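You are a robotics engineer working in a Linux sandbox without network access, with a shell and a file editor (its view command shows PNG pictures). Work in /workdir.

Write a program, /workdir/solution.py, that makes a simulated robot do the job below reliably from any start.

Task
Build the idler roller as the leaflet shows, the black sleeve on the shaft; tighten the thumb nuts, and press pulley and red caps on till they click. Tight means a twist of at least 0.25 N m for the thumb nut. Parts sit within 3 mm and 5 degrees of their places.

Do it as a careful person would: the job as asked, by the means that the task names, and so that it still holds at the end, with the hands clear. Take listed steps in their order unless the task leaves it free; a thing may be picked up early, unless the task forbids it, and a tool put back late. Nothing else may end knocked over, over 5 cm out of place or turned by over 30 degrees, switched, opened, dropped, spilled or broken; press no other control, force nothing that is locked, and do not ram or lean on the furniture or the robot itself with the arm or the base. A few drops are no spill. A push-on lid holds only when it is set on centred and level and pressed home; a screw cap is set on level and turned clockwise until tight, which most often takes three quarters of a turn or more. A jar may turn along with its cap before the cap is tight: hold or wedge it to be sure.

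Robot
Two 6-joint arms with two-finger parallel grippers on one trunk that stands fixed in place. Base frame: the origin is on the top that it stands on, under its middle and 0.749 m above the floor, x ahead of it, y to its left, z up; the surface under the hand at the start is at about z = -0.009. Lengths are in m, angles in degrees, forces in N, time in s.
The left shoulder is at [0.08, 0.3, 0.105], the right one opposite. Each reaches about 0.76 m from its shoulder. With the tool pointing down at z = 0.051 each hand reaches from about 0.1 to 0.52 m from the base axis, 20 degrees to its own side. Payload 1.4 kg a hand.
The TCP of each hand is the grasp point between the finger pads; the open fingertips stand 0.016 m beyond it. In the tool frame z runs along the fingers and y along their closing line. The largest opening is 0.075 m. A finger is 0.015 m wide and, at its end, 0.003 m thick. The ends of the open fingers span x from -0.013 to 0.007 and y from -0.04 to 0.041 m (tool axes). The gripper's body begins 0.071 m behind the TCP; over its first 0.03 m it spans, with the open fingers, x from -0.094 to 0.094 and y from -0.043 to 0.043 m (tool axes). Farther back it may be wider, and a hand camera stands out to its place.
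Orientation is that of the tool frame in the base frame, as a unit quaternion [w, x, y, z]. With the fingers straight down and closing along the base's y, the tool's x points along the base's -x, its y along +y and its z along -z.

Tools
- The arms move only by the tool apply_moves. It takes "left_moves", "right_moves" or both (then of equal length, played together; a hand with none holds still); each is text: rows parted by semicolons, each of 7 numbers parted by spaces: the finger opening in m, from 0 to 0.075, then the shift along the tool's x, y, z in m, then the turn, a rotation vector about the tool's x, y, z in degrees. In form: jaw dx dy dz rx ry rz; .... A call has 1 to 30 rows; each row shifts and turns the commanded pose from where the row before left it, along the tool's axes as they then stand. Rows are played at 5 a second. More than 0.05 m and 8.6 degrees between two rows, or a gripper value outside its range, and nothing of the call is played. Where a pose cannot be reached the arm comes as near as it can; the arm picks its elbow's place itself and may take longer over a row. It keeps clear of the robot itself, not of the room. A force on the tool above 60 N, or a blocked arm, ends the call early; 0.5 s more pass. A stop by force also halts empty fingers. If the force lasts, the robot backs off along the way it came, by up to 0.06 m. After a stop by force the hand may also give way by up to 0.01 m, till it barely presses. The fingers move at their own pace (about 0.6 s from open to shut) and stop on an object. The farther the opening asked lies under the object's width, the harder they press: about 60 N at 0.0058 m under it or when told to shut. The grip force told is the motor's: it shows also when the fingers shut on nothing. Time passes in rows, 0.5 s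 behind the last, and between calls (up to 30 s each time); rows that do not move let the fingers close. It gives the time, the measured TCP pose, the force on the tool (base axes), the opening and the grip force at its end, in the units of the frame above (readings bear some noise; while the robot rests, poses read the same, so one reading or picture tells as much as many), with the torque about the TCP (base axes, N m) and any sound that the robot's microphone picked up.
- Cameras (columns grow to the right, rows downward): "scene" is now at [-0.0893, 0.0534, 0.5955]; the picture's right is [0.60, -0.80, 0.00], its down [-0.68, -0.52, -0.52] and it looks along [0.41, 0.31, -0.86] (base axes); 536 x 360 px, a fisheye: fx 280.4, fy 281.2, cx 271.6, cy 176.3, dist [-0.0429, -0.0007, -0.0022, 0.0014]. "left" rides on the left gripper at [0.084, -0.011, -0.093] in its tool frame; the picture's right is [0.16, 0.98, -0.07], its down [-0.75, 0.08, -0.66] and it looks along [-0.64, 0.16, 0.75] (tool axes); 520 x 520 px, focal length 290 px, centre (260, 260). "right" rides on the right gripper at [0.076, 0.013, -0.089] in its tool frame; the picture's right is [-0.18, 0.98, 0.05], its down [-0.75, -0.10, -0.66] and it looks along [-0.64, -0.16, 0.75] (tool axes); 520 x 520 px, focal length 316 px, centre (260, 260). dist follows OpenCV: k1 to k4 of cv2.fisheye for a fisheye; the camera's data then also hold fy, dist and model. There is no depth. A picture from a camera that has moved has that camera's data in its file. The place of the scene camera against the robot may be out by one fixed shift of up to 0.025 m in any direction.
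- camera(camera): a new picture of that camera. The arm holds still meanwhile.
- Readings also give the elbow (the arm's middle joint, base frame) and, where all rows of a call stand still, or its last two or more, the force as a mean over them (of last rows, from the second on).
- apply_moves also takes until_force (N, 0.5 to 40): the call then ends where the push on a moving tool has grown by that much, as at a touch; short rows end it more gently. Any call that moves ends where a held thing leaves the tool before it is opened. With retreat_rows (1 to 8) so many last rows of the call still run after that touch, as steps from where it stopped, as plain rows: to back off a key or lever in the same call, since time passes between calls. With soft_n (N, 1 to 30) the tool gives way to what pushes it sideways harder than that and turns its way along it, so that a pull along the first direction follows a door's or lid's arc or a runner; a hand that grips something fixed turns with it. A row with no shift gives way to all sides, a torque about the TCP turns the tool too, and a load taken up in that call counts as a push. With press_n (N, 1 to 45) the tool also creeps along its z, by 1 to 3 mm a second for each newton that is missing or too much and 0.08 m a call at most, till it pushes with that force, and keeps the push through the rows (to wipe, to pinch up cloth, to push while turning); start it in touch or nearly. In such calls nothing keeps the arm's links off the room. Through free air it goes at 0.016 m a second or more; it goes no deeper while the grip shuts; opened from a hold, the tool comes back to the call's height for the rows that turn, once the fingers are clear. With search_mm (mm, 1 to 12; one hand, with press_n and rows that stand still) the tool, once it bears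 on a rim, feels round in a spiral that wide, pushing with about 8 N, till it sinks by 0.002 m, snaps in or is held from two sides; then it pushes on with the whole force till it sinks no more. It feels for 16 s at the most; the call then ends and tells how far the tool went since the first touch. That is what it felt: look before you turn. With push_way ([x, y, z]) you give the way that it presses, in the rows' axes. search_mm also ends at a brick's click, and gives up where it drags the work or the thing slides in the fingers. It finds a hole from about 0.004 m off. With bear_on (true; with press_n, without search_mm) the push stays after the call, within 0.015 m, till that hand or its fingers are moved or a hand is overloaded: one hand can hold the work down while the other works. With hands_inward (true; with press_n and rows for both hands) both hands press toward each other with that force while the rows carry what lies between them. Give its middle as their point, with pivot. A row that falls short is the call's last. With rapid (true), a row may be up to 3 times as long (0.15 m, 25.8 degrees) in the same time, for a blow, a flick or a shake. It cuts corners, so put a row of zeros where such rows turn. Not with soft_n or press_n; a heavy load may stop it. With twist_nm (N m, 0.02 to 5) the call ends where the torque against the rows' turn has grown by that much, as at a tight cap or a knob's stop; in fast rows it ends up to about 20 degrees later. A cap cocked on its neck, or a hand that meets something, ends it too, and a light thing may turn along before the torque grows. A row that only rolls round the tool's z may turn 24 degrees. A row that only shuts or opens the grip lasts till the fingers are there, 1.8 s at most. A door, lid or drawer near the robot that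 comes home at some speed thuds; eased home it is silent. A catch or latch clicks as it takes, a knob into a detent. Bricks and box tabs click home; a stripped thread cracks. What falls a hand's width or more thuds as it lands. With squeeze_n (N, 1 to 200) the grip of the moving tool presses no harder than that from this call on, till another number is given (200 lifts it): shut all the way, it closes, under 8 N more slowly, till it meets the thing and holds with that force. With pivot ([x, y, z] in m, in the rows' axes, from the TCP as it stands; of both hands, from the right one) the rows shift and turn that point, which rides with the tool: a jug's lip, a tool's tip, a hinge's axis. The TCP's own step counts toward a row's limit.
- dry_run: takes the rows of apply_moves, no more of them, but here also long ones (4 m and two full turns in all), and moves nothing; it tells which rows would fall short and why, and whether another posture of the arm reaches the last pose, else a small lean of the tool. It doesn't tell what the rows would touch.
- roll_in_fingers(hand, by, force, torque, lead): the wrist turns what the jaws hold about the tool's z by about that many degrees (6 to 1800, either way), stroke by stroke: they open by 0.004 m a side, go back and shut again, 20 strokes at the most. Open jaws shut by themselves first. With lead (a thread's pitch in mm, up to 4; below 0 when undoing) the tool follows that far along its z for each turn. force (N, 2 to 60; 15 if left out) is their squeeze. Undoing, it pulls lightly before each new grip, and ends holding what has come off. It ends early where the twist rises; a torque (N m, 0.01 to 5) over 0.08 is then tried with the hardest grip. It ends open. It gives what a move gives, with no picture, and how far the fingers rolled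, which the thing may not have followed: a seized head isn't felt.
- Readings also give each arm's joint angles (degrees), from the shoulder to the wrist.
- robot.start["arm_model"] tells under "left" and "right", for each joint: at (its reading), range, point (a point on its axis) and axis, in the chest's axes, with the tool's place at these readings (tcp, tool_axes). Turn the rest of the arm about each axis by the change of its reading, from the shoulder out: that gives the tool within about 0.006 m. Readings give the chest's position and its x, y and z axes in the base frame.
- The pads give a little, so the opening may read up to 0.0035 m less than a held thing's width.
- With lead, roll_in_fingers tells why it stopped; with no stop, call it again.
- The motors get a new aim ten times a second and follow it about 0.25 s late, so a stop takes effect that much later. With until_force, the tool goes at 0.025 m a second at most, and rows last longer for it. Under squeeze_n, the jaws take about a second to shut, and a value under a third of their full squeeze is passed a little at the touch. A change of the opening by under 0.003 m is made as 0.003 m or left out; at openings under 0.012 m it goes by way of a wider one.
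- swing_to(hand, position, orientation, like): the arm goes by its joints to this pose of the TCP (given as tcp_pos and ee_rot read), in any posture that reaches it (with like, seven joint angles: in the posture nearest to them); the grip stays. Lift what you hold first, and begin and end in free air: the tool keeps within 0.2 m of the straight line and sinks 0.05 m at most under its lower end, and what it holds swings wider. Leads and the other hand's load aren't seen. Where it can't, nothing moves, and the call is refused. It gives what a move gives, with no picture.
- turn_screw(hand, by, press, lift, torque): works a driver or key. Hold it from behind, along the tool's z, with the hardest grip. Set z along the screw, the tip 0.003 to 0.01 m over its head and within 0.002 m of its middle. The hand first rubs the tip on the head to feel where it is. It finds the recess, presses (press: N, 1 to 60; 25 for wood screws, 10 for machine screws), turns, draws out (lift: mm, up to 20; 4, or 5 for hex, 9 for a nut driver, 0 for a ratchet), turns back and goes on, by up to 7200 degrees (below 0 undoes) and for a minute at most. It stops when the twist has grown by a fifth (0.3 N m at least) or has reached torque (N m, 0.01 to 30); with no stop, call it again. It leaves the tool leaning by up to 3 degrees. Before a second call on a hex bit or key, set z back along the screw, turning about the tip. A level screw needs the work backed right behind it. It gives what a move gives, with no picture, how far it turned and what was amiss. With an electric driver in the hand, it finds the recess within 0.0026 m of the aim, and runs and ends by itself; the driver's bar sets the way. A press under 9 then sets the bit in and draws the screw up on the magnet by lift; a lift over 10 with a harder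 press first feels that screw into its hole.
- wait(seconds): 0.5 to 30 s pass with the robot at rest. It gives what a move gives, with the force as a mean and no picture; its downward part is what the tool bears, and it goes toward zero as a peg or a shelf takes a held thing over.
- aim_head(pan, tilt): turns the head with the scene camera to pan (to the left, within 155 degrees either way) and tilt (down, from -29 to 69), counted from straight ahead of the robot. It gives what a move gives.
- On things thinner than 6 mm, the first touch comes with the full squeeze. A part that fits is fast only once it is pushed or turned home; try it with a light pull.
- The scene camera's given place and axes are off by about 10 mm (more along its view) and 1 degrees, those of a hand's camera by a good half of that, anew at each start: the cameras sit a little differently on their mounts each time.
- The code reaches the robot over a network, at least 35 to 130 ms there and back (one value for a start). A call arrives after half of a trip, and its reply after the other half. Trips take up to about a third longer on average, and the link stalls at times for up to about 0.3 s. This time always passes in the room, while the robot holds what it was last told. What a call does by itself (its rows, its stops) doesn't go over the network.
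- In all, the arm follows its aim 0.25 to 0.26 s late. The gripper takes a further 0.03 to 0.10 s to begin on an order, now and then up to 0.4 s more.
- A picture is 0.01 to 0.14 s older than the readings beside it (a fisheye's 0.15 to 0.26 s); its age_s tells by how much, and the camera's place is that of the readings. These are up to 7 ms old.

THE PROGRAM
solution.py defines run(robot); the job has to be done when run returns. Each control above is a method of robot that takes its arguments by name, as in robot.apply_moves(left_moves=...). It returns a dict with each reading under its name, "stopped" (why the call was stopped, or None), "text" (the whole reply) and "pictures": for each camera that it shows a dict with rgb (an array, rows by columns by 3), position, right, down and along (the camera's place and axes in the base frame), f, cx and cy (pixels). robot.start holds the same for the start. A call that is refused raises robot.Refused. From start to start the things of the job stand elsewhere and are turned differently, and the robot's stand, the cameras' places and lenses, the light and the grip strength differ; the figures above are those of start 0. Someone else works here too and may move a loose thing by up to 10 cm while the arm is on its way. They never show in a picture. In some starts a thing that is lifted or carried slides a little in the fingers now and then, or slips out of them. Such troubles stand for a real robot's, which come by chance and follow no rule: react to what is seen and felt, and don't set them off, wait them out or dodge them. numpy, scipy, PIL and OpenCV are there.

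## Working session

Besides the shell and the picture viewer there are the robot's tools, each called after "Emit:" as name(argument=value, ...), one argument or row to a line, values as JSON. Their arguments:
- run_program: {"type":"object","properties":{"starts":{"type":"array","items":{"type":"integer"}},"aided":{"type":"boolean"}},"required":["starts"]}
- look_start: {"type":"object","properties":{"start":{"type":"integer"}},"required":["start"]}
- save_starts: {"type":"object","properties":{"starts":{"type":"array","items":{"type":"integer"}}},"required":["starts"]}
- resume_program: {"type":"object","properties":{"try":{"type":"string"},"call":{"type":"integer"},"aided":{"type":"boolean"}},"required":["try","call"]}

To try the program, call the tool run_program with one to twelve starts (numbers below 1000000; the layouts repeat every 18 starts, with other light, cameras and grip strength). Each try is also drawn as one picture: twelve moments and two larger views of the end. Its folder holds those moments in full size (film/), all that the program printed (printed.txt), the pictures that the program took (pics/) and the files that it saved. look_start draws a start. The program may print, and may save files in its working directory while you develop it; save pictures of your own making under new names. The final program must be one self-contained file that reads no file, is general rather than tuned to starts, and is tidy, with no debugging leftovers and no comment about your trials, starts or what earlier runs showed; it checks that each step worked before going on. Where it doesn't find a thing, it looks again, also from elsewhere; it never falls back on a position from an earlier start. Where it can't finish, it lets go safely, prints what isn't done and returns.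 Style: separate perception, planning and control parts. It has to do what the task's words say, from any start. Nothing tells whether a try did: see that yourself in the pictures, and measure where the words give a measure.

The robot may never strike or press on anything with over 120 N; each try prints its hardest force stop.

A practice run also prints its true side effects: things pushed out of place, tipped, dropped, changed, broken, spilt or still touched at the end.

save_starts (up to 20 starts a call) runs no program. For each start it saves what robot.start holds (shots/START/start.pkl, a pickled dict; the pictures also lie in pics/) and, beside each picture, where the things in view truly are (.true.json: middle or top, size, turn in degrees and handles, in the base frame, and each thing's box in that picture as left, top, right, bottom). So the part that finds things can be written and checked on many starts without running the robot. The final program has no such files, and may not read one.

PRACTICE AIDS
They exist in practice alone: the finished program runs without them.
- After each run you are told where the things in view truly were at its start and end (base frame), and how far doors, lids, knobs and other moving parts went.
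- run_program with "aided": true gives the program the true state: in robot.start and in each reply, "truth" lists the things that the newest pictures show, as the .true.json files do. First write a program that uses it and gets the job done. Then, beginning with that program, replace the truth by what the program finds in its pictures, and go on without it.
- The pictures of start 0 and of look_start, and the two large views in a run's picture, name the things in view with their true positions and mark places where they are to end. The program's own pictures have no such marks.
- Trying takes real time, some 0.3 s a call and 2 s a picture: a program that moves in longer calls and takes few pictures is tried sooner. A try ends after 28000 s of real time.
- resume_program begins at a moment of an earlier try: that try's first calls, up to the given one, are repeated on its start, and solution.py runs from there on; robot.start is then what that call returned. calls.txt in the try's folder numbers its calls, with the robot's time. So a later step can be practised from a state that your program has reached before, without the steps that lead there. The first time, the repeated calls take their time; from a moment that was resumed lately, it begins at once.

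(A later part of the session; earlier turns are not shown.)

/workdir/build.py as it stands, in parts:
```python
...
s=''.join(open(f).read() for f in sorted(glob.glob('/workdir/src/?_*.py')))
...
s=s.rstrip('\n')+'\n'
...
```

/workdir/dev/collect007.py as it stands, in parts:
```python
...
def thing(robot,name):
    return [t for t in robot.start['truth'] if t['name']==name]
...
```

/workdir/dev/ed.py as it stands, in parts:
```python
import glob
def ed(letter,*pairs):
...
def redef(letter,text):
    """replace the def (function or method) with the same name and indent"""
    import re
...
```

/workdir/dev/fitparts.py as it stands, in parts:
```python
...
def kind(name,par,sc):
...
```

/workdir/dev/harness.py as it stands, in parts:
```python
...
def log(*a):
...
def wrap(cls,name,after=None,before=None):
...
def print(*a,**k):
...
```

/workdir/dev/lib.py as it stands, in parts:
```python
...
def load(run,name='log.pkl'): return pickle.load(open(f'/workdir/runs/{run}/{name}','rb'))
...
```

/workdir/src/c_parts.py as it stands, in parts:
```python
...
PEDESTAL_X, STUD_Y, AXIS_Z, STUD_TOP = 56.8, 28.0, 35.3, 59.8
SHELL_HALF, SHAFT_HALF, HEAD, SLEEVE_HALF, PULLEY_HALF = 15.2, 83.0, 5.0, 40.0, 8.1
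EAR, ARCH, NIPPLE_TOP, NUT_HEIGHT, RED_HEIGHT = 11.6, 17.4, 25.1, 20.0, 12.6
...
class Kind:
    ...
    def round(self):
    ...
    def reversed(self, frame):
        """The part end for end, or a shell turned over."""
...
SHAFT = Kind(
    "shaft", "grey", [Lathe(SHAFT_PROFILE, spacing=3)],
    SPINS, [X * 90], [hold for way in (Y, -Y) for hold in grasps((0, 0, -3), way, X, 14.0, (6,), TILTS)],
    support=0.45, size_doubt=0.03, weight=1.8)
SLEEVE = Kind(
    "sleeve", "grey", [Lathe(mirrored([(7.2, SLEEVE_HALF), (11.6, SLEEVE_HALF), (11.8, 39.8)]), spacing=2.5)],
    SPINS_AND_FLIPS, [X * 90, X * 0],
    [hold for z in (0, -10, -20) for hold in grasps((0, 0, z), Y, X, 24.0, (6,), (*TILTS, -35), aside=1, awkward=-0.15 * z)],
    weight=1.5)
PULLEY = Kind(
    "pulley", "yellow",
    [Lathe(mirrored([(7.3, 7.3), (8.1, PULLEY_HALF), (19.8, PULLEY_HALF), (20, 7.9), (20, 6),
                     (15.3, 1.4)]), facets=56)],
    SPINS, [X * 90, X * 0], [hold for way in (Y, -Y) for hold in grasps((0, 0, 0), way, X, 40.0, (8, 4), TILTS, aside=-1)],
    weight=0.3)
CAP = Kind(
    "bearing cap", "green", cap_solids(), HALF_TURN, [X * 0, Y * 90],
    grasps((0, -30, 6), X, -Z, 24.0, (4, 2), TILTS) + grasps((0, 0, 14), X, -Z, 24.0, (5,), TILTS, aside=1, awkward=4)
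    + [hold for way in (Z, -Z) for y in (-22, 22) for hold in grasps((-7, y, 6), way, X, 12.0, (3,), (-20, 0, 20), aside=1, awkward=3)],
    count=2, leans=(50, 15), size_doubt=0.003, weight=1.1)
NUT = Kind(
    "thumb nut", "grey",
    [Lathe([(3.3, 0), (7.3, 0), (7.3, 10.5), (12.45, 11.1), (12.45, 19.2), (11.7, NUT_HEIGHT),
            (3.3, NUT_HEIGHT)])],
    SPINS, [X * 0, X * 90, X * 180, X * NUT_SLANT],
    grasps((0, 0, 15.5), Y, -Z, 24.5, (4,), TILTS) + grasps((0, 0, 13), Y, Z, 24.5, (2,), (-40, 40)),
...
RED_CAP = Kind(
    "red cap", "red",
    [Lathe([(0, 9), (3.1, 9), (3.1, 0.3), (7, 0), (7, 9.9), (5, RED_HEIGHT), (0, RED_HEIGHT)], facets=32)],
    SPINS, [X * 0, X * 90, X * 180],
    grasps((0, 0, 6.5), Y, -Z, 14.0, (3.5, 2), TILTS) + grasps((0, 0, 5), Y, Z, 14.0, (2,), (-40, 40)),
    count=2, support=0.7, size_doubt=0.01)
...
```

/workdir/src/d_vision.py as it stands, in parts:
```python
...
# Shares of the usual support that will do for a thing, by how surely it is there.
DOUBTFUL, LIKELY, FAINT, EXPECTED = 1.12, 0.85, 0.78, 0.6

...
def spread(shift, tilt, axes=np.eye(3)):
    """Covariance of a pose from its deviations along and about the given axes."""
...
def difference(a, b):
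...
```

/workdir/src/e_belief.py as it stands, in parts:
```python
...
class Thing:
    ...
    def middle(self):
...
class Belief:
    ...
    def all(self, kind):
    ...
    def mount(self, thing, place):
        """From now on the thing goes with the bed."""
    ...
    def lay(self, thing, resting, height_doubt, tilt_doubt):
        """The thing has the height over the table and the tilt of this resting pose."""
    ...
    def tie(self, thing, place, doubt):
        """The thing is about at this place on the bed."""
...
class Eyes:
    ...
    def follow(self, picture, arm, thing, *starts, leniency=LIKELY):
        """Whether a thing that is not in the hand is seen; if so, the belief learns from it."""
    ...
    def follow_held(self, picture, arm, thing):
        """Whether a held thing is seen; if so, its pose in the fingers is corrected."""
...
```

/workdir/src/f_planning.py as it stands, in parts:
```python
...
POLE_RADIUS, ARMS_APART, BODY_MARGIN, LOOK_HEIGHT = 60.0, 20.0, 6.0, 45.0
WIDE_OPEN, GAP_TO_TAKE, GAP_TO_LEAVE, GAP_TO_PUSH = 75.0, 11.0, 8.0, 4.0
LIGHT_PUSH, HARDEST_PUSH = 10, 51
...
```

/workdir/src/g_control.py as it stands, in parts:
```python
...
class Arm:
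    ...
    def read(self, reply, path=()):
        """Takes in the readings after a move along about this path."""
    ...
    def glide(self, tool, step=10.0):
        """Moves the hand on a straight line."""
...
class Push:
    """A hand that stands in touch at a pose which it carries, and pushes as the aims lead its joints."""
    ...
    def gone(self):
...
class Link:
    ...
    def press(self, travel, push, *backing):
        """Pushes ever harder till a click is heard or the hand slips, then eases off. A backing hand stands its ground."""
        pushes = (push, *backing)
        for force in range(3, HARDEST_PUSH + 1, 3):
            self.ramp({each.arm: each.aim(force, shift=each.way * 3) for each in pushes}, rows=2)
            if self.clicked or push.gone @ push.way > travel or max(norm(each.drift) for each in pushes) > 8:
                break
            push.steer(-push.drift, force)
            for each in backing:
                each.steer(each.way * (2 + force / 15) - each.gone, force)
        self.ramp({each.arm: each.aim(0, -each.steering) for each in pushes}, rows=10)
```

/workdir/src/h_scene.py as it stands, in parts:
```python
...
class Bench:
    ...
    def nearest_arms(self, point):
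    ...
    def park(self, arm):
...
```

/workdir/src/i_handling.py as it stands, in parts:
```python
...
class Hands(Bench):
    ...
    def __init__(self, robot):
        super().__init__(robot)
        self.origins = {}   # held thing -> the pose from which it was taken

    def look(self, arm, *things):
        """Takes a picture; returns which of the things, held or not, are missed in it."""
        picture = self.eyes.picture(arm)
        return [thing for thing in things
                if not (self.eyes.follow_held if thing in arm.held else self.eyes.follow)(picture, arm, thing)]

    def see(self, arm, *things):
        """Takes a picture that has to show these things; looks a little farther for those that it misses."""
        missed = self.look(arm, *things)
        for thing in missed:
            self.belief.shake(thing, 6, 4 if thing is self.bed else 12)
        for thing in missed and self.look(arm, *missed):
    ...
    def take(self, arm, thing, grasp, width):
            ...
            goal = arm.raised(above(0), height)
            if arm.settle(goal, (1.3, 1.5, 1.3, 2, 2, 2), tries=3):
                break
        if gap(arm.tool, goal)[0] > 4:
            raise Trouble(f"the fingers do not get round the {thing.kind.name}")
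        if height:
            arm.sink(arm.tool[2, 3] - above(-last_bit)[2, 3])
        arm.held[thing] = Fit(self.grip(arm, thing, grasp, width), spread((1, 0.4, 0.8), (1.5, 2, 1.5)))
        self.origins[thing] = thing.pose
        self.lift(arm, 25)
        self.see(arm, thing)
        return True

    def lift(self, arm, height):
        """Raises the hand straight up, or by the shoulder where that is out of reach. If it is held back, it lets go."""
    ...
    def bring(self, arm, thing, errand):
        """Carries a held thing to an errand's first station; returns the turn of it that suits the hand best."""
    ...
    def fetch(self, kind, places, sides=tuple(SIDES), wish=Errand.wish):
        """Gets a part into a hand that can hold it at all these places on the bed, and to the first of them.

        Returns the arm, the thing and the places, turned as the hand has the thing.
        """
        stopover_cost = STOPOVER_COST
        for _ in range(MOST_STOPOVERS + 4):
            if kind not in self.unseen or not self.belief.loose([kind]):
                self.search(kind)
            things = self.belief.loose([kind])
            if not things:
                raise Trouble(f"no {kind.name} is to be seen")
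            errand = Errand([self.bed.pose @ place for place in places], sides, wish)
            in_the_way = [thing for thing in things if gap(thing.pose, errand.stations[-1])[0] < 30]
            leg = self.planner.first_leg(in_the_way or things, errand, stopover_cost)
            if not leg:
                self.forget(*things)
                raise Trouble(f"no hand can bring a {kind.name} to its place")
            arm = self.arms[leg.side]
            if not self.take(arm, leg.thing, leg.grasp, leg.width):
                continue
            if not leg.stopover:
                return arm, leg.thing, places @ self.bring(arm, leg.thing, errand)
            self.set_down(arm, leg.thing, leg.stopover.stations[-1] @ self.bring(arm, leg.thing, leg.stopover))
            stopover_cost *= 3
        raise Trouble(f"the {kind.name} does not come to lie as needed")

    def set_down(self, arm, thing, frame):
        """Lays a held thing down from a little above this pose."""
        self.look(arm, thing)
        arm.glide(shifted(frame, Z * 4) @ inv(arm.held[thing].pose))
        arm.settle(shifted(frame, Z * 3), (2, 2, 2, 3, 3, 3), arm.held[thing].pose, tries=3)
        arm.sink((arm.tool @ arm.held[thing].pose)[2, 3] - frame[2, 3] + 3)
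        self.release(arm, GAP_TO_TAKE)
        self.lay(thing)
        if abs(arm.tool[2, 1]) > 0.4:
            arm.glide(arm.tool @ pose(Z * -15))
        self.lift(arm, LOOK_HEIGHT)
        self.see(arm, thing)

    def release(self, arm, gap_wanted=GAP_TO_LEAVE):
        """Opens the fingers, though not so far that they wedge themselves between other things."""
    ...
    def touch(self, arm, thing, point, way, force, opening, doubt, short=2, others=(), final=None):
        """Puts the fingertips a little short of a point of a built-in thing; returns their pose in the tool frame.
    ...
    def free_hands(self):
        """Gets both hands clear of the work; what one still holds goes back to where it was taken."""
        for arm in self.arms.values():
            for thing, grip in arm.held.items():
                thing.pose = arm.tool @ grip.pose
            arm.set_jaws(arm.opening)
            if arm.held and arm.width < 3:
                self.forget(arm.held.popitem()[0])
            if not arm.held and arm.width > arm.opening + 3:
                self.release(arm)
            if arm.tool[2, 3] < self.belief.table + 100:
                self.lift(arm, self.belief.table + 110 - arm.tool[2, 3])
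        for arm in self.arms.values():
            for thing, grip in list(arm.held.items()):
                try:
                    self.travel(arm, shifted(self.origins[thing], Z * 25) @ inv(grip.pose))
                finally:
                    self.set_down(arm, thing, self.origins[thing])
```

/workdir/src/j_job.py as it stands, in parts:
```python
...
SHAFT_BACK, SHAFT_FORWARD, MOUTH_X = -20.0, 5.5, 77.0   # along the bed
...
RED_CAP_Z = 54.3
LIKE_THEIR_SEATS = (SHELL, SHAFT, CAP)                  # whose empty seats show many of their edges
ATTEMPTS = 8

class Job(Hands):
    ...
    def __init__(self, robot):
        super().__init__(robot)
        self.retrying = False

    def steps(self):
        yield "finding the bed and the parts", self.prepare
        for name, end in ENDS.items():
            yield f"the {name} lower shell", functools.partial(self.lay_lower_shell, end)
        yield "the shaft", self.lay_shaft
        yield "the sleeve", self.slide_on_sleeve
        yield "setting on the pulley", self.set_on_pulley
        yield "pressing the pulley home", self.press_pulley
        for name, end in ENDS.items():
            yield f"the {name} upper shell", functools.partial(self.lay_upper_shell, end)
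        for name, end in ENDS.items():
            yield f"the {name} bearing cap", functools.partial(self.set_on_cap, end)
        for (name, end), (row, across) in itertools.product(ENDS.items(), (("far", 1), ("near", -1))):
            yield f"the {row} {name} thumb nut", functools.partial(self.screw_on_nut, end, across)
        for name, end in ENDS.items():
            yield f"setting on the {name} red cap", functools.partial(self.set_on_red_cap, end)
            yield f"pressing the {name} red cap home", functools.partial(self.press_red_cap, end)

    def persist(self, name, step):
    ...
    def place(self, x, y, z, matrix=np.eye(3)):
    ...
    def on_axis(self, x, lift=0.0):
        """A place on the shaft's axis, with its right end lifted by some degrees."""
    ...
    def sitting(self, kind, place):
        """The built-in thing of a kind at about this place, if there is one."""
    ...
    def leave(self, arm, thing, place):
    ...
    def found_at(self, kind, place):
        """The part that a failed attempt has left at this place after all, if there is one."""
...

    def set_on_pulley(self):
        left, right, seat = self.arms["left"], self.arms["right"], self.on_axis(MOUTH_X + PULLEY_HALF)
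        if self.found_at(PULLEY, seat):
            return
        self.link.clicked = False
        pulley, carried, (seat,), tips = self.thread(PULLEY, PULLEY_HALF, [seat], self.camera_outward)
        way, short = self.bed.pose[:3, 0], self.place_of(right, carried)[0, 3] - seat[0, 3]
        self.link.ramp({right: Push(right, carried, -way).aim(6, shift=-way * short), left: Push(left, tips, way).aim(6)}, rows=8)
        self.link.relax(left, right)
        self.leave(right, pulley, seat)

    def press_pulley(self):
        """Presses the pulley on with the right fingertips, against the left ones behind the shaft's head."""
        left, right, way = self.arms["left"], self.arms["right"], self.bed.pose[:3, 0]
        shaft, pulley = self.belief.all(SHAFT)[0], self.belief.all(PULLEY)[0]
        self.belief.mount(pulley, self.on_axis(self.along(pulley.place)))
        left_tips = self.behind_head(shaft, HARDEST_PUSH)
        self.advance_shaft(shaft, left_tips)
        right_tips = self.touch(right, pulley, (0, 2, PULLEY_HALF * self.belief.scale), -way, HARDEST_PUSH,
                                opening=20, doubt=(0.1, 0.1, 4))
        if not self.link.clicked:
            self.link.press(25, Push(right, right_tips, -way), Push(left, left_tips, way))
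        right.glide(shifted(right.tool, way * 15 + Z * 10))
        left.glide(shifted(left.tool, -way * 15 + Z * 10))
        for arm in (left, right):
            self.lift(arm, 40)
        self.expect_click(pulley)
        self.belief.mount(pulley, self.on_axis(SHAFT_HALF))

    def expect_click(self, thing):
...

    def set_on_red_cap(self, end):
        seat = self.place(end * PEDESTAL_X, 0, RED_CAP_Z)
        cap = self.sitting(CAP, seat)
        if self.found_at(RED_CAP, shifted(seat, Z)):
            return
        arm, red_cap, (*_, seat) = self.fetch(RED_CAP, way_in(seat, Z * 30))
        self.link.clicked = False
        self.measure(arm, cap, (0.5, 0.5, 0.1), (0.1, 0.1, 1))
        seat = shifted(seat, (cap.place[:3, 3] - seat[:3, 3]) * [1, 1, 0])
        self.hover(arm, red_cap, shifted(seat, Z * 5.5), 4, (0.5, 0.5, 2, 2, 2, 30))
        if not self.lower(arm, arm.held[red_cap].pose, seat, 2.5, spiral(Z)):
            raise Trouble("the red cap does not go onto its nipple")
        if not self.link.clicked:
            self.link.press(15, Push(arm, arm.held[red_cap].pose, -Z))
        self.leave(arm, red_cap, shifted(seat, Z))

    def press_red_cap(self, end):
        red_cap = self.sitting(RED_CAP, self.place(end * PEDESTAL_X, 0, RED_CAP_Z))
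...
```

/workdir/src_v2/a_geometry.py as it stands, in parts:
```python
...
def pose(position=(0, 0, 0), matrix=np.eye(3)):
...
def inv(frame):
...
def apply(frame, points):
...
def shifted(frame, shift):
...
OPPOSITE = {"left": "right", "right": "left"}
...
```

```bash
cd /workdir && cat > /tmp/e3.py <<'EOF'
exec(open('/workdir/dev/ed.py').read())
ed('d','DOUBTFUL, LIKELY, FAINT, EXPECTED = 1.12, 0.85, 0.78, 0.6','DOUBTFUL, LIKELY, FAINT, DIM, EXPECTED = 1.12, 0.85, 0.78, 0.68, 0.6')
redef('i','''
    def look(self, arm, *things):
        """Takes a picture; returns which of the things, held or not, are missed in it."""
        def seen(thing):
            if thing in arm.held:
                return self.eyes.follow_held(picture, arm, thing)
            return self.eyes.follow(picture, arm, thing, leniency=DIM if thing.kind is NUT else LIKELY)

        picture = self.eyes.picture(arm)
        return [thing for thing in things if not seen(thing)]
''')
ed('i','''        self.origins[thing] = thing.pose
        self.lift(arm, 25)
        self.see(arm, thing)
        return True
''','''        if not self.draw_off(arm, thing):
            self.origins[thing] = thing.pose
        self.lift(arm, 25)
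        self.see(arm, thing)
        return True

    def draw_off(self, arm, thing):
        """Whether a held part sat on the shaft's end; if so, it is drawn off."""
        x, y, z = apply(inv(self.bed.pose), thing.middle) / self.belief.scale
        threaded = thing.kind in (SLEEVE, PULLEY) and x > 20 and abs(y) < 6 and z > AXIS_Z - 5
        if threaded:
            outward = thing.pose[:3, 2] * np.sign(thing.pose[:3, 2] @ self.bed.pose[:3, 0])
            arm.glide(shifted(arm.tool, outward * (SHAFT_HALF + 15 + thing.kind.shape.high[2] - x)), 4)
        return threaded
''','''    def set_down(self, arm, thing, frame):
        """Lays a held thing down from a little above this pose."""''','''    def set_down(self, arm, thing, frame, room):
        """Lays a held thing down from a little above this pose. The fingers open in two stages, so that it does not roll."""''',
'''        self.release(arm, GAP_TO_TAKE)
        self.lay(thing)
''','''        self.release(arm, 4)
        self.release(arm, room)
        self.lay(thing)
''','''        self.lift(arm, LOOK_HEIGHT)
        self.see(arm, thing)
''','''        self.lift(arm, LOOK_HEIGHT)
        with contextlib.suppress(Trouble):
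            self.see(arm, thing)
''','self.bring(arm, leg.thing, leg.stopover))','self.bring(arm, leg.thing, leg.stopover), room=14)',
'self.set_down(arm, thing, self.origins[thing])','self.set_down(arm, thing, self.origins[thing.kind], room=6)',
'shifted(self.origins[thing], Z * 25)','shifted(self.origins[thing.kind], Z * 25)',
'self.origins[thing] = thing.pose','self.origins[thing.kind] = thing.pose',
'# held thing -> the pose from which it was taken','# kind -> the pose in which the last part of it lay')
ed('g','''        """Pushes ever harder till a click is heard or the hand slips, then eases off. A backing hand stands its ground."""''',
'''        """Pushes ever harder till a click is heard or the hand slips, then eases off; returns the greatest force.

        A backing hand stands its ground.
        """''','''-each.steering) for each in pushes}, rows=10)
''','''-each.steering) for each in pushes}, rows=10)
        return force
''')
ed('j','''        self.retrying = False

''','''        self.retrying, self.vain_presses = False, 0

''','''        yield "setting on the pulley", self.set_on_pulley
        yield "pressing the pulley home", self.press_pulley
''','''        yield "the pulley", self.fit_pulley
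''','''            yield f"setting on the {name} red cap", functools.partial(self.set_on_red_cap, end)
            yield f"pressing the {name} red cap home", functools.partial(self.press_red_cap, end)
''','''            yield f"the {name} red cap", functools.partial(self.fit_red_cap, end)
''','ATTEMPTS = 8','ATTEMPTS = 10',
'''    def set_on_pulley(self):
        left, right, seat = self.arms["left"], self.arms["right"], self.on_axis(MOUTH_X + PULLEY_HALF)
        if self.found_at(PULLEY, seat):
            return
''','''    def fit_pulley(self):
        """Sets the pulley on and presses it home. If that is twice in vain, it is the wrong way round."""
        seat = self.on_axis(MOUTH_X + PULLEY_HALF)
        backward = any(thing.pose[:3, 2] @ self.bed.pose[:3, 0] < 0 for thing in self.belief.all(PULLEY))
        pulley = (not backward and self.found_at(PULLEY, seat)) or self.set_on_pulley(seat)
        self.vain_presses += self.press_pulley(pulley) > 0.85 * HARDEST_PUSH
        if self.vain_presses == 2 and not self.link.clicked:
            self.vain_presses = 0
            self.belief.tie(pulley, PULLEY.reversed(pulley.place), spread(1, 2))
        self.expect_click(pulley)
        self.belief.mount(pulley, self.on_axis(SHAFT_HALF))

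    def set_on_pulley(self, seat):
        left, right = self.arms["left"], self.arms["right"]
''','''        self.leave(right, pulley, seat)

    def press_pulley(self):
        """Presses the pulley on with the right fingertips, against the left ones behind the shaft's head."""
        left, right, way = self.arms["left"], self.arms["right"], self.bed.pose[:3, 0]
        shaft, pulley = self.belief.all(SHAFT)[0], self.belief.all(PULLEY)[0]
''','''        self.leave(right, pulley, seat)
        return pulley

    def press_pulley(self, pulley):
        """Presses the pulley on with the right fingertips, against the left ones behind the shaft's head; returns the force."""
        left, right, shaft, way = self.arms["left"], self.arms["right"], self.belief.all(SHAFT)[0], self.bed.pose[:3, 0]
''','''        if not self.link.clicked:
            self.link.press(25, Push(right, right_tips, -way), Push(left, left_tips, way))
''','''        force = 0 if self.link.clicked else self.link.press(25, Push(right, right_tips, -way), Push(left, left_tips, way))
''','''            self.lift(arm, 40)
        self.expect_click(pulley)
        self.belief.mount(pulley, self.on_axis(SHAFT_HALF))
''','''            self.lift(arm, 40)
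        return force
''','''    def set_on_red_cap(self, end):
        seat = self.place(end * PEDESTAL_X, 0, RED_CAP_Z)
        cap = self.sitting(CAP, seat)
        if self.found_at(RED_CAP, shifted(seat, Z)):
            return
''','''    def fit_red_cap(self, end):
        seat = self.place(end * PEDESTAL_X, 0, RED_CAP_Z)
        red_cap = self.found_at(RED_CAP, shifted(seat, Z)) or self.set_on_red_cap(seat)
        if not self.link.clicked:
            self.press_red_cap(red_cap)
        self.expect_click(red_cap)

    def set_on_red_cap(self, seat):
        cap = self.sitting(CAP, seat)
''','''        self.leave(arm, red_cap, shifted(seat, Z))
''','''        self.leave(arm, red_cap, shifted(seat, Z))
        return red_cap
''')
redef('j','''
    def press_red_cap(self, red_cap):
        arm = self.nearest_arms(red_cap.middle)[0]
        self.park(self.arms[OPPOSITE[arm.side]])
        tips = self.touch(arm, red_cap, Z * RED_HEIGHT * self.belief.scale, -Z, HARDEST_PUSH, opening=6, doubt=0.5)
        self.link.press(20, Push(arm, tips, -Z))
        self.lift(arm, 30)
''')
EOF
python /tmp/e3.py; cat build.py; ls runs/055_start72/ck* runs/055_start76/ck*; tail -n +121 dev/harness.py
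```

```text
import sys,glob,base64,zlib,re
# usage: build.py [dev suffix files | checkpoint.pkl | code ...]
s=''.join(open(f).read() for f in sorted(glob.glob('/workdir/src/?_*.py')))
for f in sys.argv[1:]:
    if f.endswith('.pkl'): s+='\nCK=%r\nCK_CALL=%d\n'%(base64.b64encode(zlib.compress(open(f,'rb').read())),int(re.findall(r'ck(\d+)',f)[0]))
    else: s+='\n\n'+(open(f).read() if f.endswith('.py') else f+'\n')
s=s.rstrip('\n')+'\n'
compile(s,'solution.py','exec');open('/workdir/solution.py','w').write(s);print(len(s.split('\n')),'lines',len(s),'bytes')
runs/055_start72/ck0087.pkl
runs/055_start72/ck0112.pkl
runs/055_start72/ck0136.pkl
runs/055_start72/ck0172.pkl
runs/055_start72/ck0271.pkl
runs/055_start72/ck0398.pkl
runs/055_start72/ck0432.pkl
runs/055_start72/ck0464.pkl
runs/055_start72/ck0511.pkl
runs/055_start72/ck0554.pkl
runs/055_start72/ck0614.pkl
runs/055_start72/ck0768.pkl
runs/055_start72/ck0948.pkl
runs/055_start72/ck1102.pkl
runs/055_start72/ck1271.pkl
runs/055_start72/ck1335.pkl
runs/055_start72/ck1395.pkl
runs/055_start76/ck0083.pkl
runs/055_start76/ck0109.pkl
runs/055_start76/ck0132.pkl
runs/055_start76/ck0163.pkl
runs/055_start76/ck0265.pkl
runs/055_start76/ck0350.pkl
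runs/055_start76/ck0385.pkl
runs/055_start76/ck0413.pkl
runs/055_start76/ck0437.pkl
runs/055_start76/ck0468.pkl
runs/055_start76/ck0526.pkl
runs/055_start76/ck0686.pkl
runs/055_start76/ck0875.pkl
runs/055_start76/ck1041.pkl
runs/055_start76/ck1202.pkl
runs/055_start76/ck1245.pkl
def _h0(s,p,arm,t): DV.hp=arm.held[t].pose
wrap(Eyes,'follow_held',lambda r,s,p,arm,t:r and max(gap(arm.held[t].pose,DV.hp))>5 and log(' HELD',t.kind.name,r.support,difference(arm.held[t].pose,DV.hp).round()),_h0)
DV.moves=[]
_call=Link.call
def call(s,name,paths,**k):
    try: _call(s,name,paths,**k)
    finally:
        for a in paths: DV.moves.append(dict(call=DV.calls,name=name,side=a.side,aim=a.aim,motors=a.motors,joints=a.joints,tool=a.tool,bed=a.belief.bed.pose,width=a.width,force=DV.last[a.side+'_force'],moment=a.moment,text=DV.last['text'][:0]+('J' if 'joints allow' in DV.last['text'] else ''),rows=k.get(a.side+'_moves','').count(';')+1))
Link.call=call
def _ra(s):
    DV.ra=s.aim-s.motors
wrap(Arm,'renew_aim',lambda r,s:abs(DV.ra-(s.aim-s.motors)).max()>1 and log(' AIM',s.side,DV.ra.round(1),(s.aim-s.motors).round(1)),_ra)
wrap(Job,'twist',lambda r,s,arm,path,w:log('  twist',r,len(path),w,arm.moment,arm.width))
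```

```bash
cd /workdir && cat > dev/opts.py <<'EOF'
QUIT=1
wrap(Bench,'inspect',lambda r,s,t:log(' INSPECT',t.kind.name,t.middle.round(),t.pose[:3,2],t.support,t in s.belief.things))
wrap(Job,'found_at',lambda r,s,k,p:s.retrying and log(' FOUND_AT',k.name,bool(r)))
wrap(Eyes,'pushed_bed',lambda r,s,p,u:r and log(' PUSHED_BED',u,r.support,difference(r.pose,s.belief.bed.pose).round()))
wrap(Link,'press',lambda r,s,*a:log(' PRESS',r,s.clicked,a[1].gone.round(1)))
EOF
python build.py dev/harness.py dev/opts.py runs/055_start76/ck0265.pkl "STOP=6
def main(b):
    b.vain_presses=0;b.origins={};p=b.belief.all(PULLEY)[0];p.pose=PULLEY.reversed(p.pose)"
```

```text
3078 lines 427458 bytes
```

Emit:
resume_program(
  try="055_start76",
  call=265,
  aided=true,
)

```text
start 76: the program ran to its end; ended at 615 s after 168 calls; force stops 0; side effects: none; picture: runs/056_start76/film.png
truly, at the start (base frame, m): bearing bed middle [0.328, 0.081, 0.028], turned -95.0 degrees; bearing shell middle [0.284, 0.44, 0.008], turned 92.0 degrees; bearing shell middle [0.285, 0.381, 0.008], turned 92.0 degrees; bearing shell middle [0.282, 0.33, 0.009], turned 114.0 degrees; bearing shell middle [0.271, 0.269, 0.009], turned 67.0 degrees; idler shaft middle [0.448, 0.357, 0.016], turned -178.0 degrees; roller sleeve middle [0.374, 0.405, 0.021], turned 2.0 degrees; bearing cap middle [0.378, -0.202, 0.014], turned 43.0 degrees; bearing cap middle [0.353, -0.271, 0.014], turned -150.0 degrees; belt pulley middle [0.376, 0.292, 0.021], turned 2.0 degrees; nipple cap middle [0.327, -0.334, 0.007], turned -38.0 degrees; thumb nut middle [0.268, -0.171, 0.011], turned 73.0 degrees; thumb nut middle [0.274, -0.232, 0.011], turned 124.0 degrees; nipple cap middle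 [0.41, -0.33, 0.007], turned -151.0 degrees; thumb nut middle [0.267, -0.299, 0.011], turned 73.0 degrees; thumb nut middle [0.256, -0.363, 0.011], turned -113.0 degrees
truly, at the end (base frame, m): bearing bed middle [0.328, 0.081, 0.028], turned -95.0 degrees; bearing shell middle [0.323, 0.023, 0.025], turned 85.0 degrees; bearing shell middle [0.333, 0.138, 0.025], turned 85.0 degrees; bearing shell middle [0.283, 0.33, 0.009], turned 114.0 degrees; bearing shell middle [0.272, 0.269, 0.009], turned 66.0 degrees; idler shaft middle [0.327, 0.075, 0.033], turned 175.0 degrees; roller sleeve middle [0.328, 0.079, 0.032], turned -5.0 degrees; bearing cap middle [0.378, -0.202, 0.014], turned 43.0 degrees; bearing cap middle [0.353, -0.271, 0.014], turned -150.0 degrees; belt pulley middle [0.321, -0.004, 0.033], turned -5.0 degrees; thumb nut middle [0.268, -0.171, 0.011], turned 73.0 degrees; thumb nut middle [0.274, -0.232, 0.011], turned 124.0 degrees; nipple cap middle [0.41, -0.33, 0.007], turned -151.0 degrees; thumb nut middle [0.267, -0.299, 0.011], turned 73.0 degrees; thumb nut middle [0.256, -0.363, 0.011], turned -113.0 degrees; idler shaft tray middle [0.361, 0.353, 0.009], turned -89.0 degrees
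```

```bash
cd /workdir && grep -E "LEG|PRESS|PRINT|>>|FOUND|TRUTH pulley|RESULT" runs/056_start76/log.txt | cut -c1-200; grep -E "TRUTH pulley|snap|click" runs/055_start76/log.txt | head -8 | cut -c1-160
```

```text
 265    0.0  LEG pulley [369. 302.  21.] left [10] [150.   0.  18.]
 284  410.3   >> apply_moves {} stopped in row 4 (left hand): the held thing left the tool; the commanded pose is now the measured one
 284  410.3 PRINT Trouble with the pulley: stopped in row 4 (left hand): the held thing left the tool; the commanded pose is now the measured one.
 313  452.5  FOUND_AT pulley False
 325  469.1  LEG pulley [371. 301.  23.] left [10] [150.   0.  19.]
 347  498.6  LEG pulley [158.   2.  19.] right [28] None
 385  553.2   TRUTH pulley [85.2  1.4 36. ] -8.0 89 belief [86.7  0.6 36.1]
 399  569.9   TRUTH pulley [87.3  0.6 35. ] -5.0 90 belief [88.4  0.1 36.2]
 413  586.6   TRUTH pulley [87.3  0.6 35. ] -5.0 90 belief [90.6 -0.  35.8]
 415  588.5   TRUTH pulley [87.3  0.6 35. ] -5.0 90 belief [90.1 -0.  35.8]
 417  590.2   TRUTH pulley [87.3  0.6 35. ] -5.0 90 belief [90.1 -0.  35.7]
 428  605.6   >> apply_moves {} heard: snap
 429  608.6  PRESS 30 True [-1.2  3.9 -1.5]
 433  614.9 == RESULT 5 True she[58.2  0.1 28. ]/0 she[-57.2   0.   28. ]/0 sha[ 6.   0.5 36. ]/90 sle[ 2.   0.2 35. ]/90 pul[87.3  0.6 35. ]/90 bed [0.328, 0.081, 0.028] -95.0
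 333  471.9   TRUTH pulley [86.3  0.5 36. ] 173.0 90 belief [88.   0.1 36.2]
 350  492.1   TRUTH pulley [86.3  0.5 35. ] 175.0 90 belief [88.3  0.1 36. ]
 365  509.5   TRUTH pulley [86.3  0.5 35. ] 175.0 90 belief [90.5 -0.  36. ]
 367  511.3   TRUTH pulley [86.3  0.5 35. ] 175.0 90 belief [90.  -0.  35.9]
 369  512.8   TRUTH pulley [86.3  0.5 35. ] 175.0 90 belief [89.9 -0.1 35.9]
 380  528.1   >> apply_moves {} heard: snap
1267 2089.0 PRINT Trouble with pressing the right red cap home: the red cap did not click.
1267 2089.0    at expect_click:2732 < press_red_cap:2874 < persist:2542
```

```bash
cd /workdir && cat > /tmp/t43.py <<'EOF'
import pickle,sys,numpy as np
np.set_printoptions(precision=2,suppress=True)
for run in sys.argv[1:]:
    R=pickle.load(open('/workdir/runs/%s/pics.pkl'%run,'rb'));last=None;print(run)
    for r in R:
        if 'things' not in r: continue
        P=[p for n,p in r['things'] if n=='pulley'];T=[t for t in r['truth'] if 'pulley' in t['name']]
        if P and T:
            s=(round(np.degrees(np.arctan2(P[0][1,2],P[0][0,2]))/20),round(T[0]['yaw']/20))
            if s!=last: print('  ',r['call'],P[0][:3,3].round(),'axis',round(np.degrees(np.arctan2(P[0][1,2],P[0][0,2]))),{k:v for k,v in T[0].items() if k in('yaw','tilt','up','axis')})
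            last=s
print(T or '')
EOF
python /tmp/t43.py 055_start76 056_start76; python - <<'EOF'
import json,glob
for f in sorted(glob.glob('/workdir/shots/*/pics/*scene*.true.json')):
    J=json.load(open(f));J=J if isinstance(J,list) else J.get('things',J)
    b=[t for t in J if 'bed' in t['name']];p=[t for t in J if 'pulley' in t['name']]
    if b and p: print(f.split('/')[3],round((p[0]['yaw']-b[0]['yaw'])%360),end='; ')
print(p)
EOF
```

```text
055_start76
   71 [368. 302.  20.] axis -86 {'yaw': 2.0, 'tilt': 90}
   283 [148.  -2.  44.] axis -90 {'yaw': -10.0, 'tilt': 89}
   290 [150.  -0.  18.] axis -90 {'yaw': 178.0, 'tilt': 90}
   308 [325.   1.  77.] axis -93 {'yaw': -176.0, 'tilt': 88}
   310 [324. -16.  70.] axis -93 {'yaw': 168.0, 'tilt': 92}
   333 [325.  -0.  33.] axis -93 {'yaw': 173.0, 'tilt': 90}
056_start76
   271 [369. 302.  21.] axis 94 {'yaw': 1.0, 'tilt': 90}
   283 [149.  -2.  44.] axis -90 {'yaw': -174.0, 'tilt': 91}
   291 [371. 303.  44.] axis 94 {'yaw': 92.0, 'tilt': 90}
   313 [324.   1.  33.] axis -93 {'yaw': 92.0, 'tilt': 90}
   328 [371. 301.  23.] axis 4 {'yaw': 92.0, 'tilt': 90}
   339 [148.  -1.  44.] axis -90 {'yaw': -3.0, 'tilt': 89}
[{'name': 'belt pulley', 'centre': [0.321, -0.006, 0.032], 'size': [0.041, 0.041, 0.016], 'yaw': -5.0, 'tilt': 90, 'foot_top_z': [0.005, 0.059]}]
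0 103; 1 272; 10 88; 11 258; 12 111; 13 86; 14 93; 15 90; 16 105; 17 92; 18 103; 19 272; 2 121; 22 97; 23 84; 28 88; 3 80; 30 111; 36 103; 37 272; 4 97; 40 97; 41 84; 5 84; 6 96; 7 77; 8 95; 9 86; [{'name': 'belt pulley', 'centre': [0.545, 0.326, 0.015], 'size': [0.037, 0.037, 0.015], 'yaw': -33.0, 'tilt': 90, 'foot_top_z': [-0.006, 0.035]}]
```

```bash
cd /workdir && python build.py dev/harness.py dev/opts.py runs/055_start72/ck0271.pkl "STOP=6
def main(b):
    b.vain_presses=0;b.origins={};p=b.belief.all(PULLEY)[0];p.pose=PULLEY.reversed(p.pose)"
```

```text
3078 lines 404638 bytes
```

Emit:
resume_program(
  try="055_start72",
  call=271,
  aided=true,
)

```text
start 72: the program ran to its end; ended at 1177 s after 507 calls; force stops 0; side effects: none; picture: runs/057_start72/film.png
truly, at the start (base frame, m): bearing bed middle [0.358, 0.183, 0.019], turned -113.0 degrees; bearing shell middle [0.345, 0.482, 0.001], turned 80.0 degrees; bearing shell middle [0.32, 0.425, 0.001], turned -7.0 degrees; bearing shell middle [0.344, 0.379, 0.001], turned 172.0 degrees; idler shaft middle [0.486, 0.431, 0.009], turned -10.0 degrees; roller sleeve middle [0.429, 0.487, 0.013], turned -10.0 degrees; bearing cap middle [0.365, -0.065, 0.006], turned -115.0 degrees; bearing cap middle [0.339, -0.131, 0.006], turned -81.0 degrees; belt pulley middle [0.41, 0.386, 0.013], turned -10.0 degrees; nipple cap middle [0.313, -0.18, 0.001], turned -15.0 degrees; thumb nut middle [0.259, -0.026, 0.004], turned -122.0 degrees; thumb nut middle [0.241, -0.085, 0.004], turned 10.0 degrees; nipple cap middle [0.333, -0.218, 0.001], turned 136.0 degrees; thumb nut middle [0.219, -0.14, 0.004], turned -173.0 degrees; thumb nut middle [0.184, -0.203, 0.004], turned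 -82.0 degrees; idler shaft tray middle [0.407, 0.443, 0.002], turned -100.0 degrees
truly, at the end (base frame, m): bearing bed middle [0.358, 0.183, 0.019], turned -113.0 degrees; bearing shell middle [0.338, 0.134, 0.017], turned 67.0 degrees; bearing shell middle [0.379, 0.232, 0.017], turned 67.0 degrees; bearing shell middle [0.32, 0.425, 0.001], turned -6.0 degrees; bearing shell middle [0.344, 0.379, 0.001], turned 172.0 degrees; idler shaft middle [0.356, 0.178, 0.024], turned -23.0 degrees; roller sleeve middle [0.358, 0.182, 0.023], turned -23.0 degrees; bearing cap middle [0.365, -0.065, 0.006], turned -115.0 degrees; bearing cap middle [0.339, -0.131, 0.006], turned -81.0 degrees; belt pulley middle [0.328, 0.111, 0.024], turned -22.0 degrees; thumb nut middle [0.259, -0.026, 0.004], turned -122.0 degrees; thumb nut middle [0.241, -0.085, 0.004], turned 10.0 degrees; thumb nut middle [0.219, -0.14, 0.004], turned -173.0 degrees; thumb nut middle [0.184, -0.203, 0.004], turned -82.0 degrees; idler shaft tray middle [0.407, 0.443, 0.002], turned -100.0 degrees; idler cap tray middle [0.286, -0.131, -0.003], turned -105.0 degrees
```

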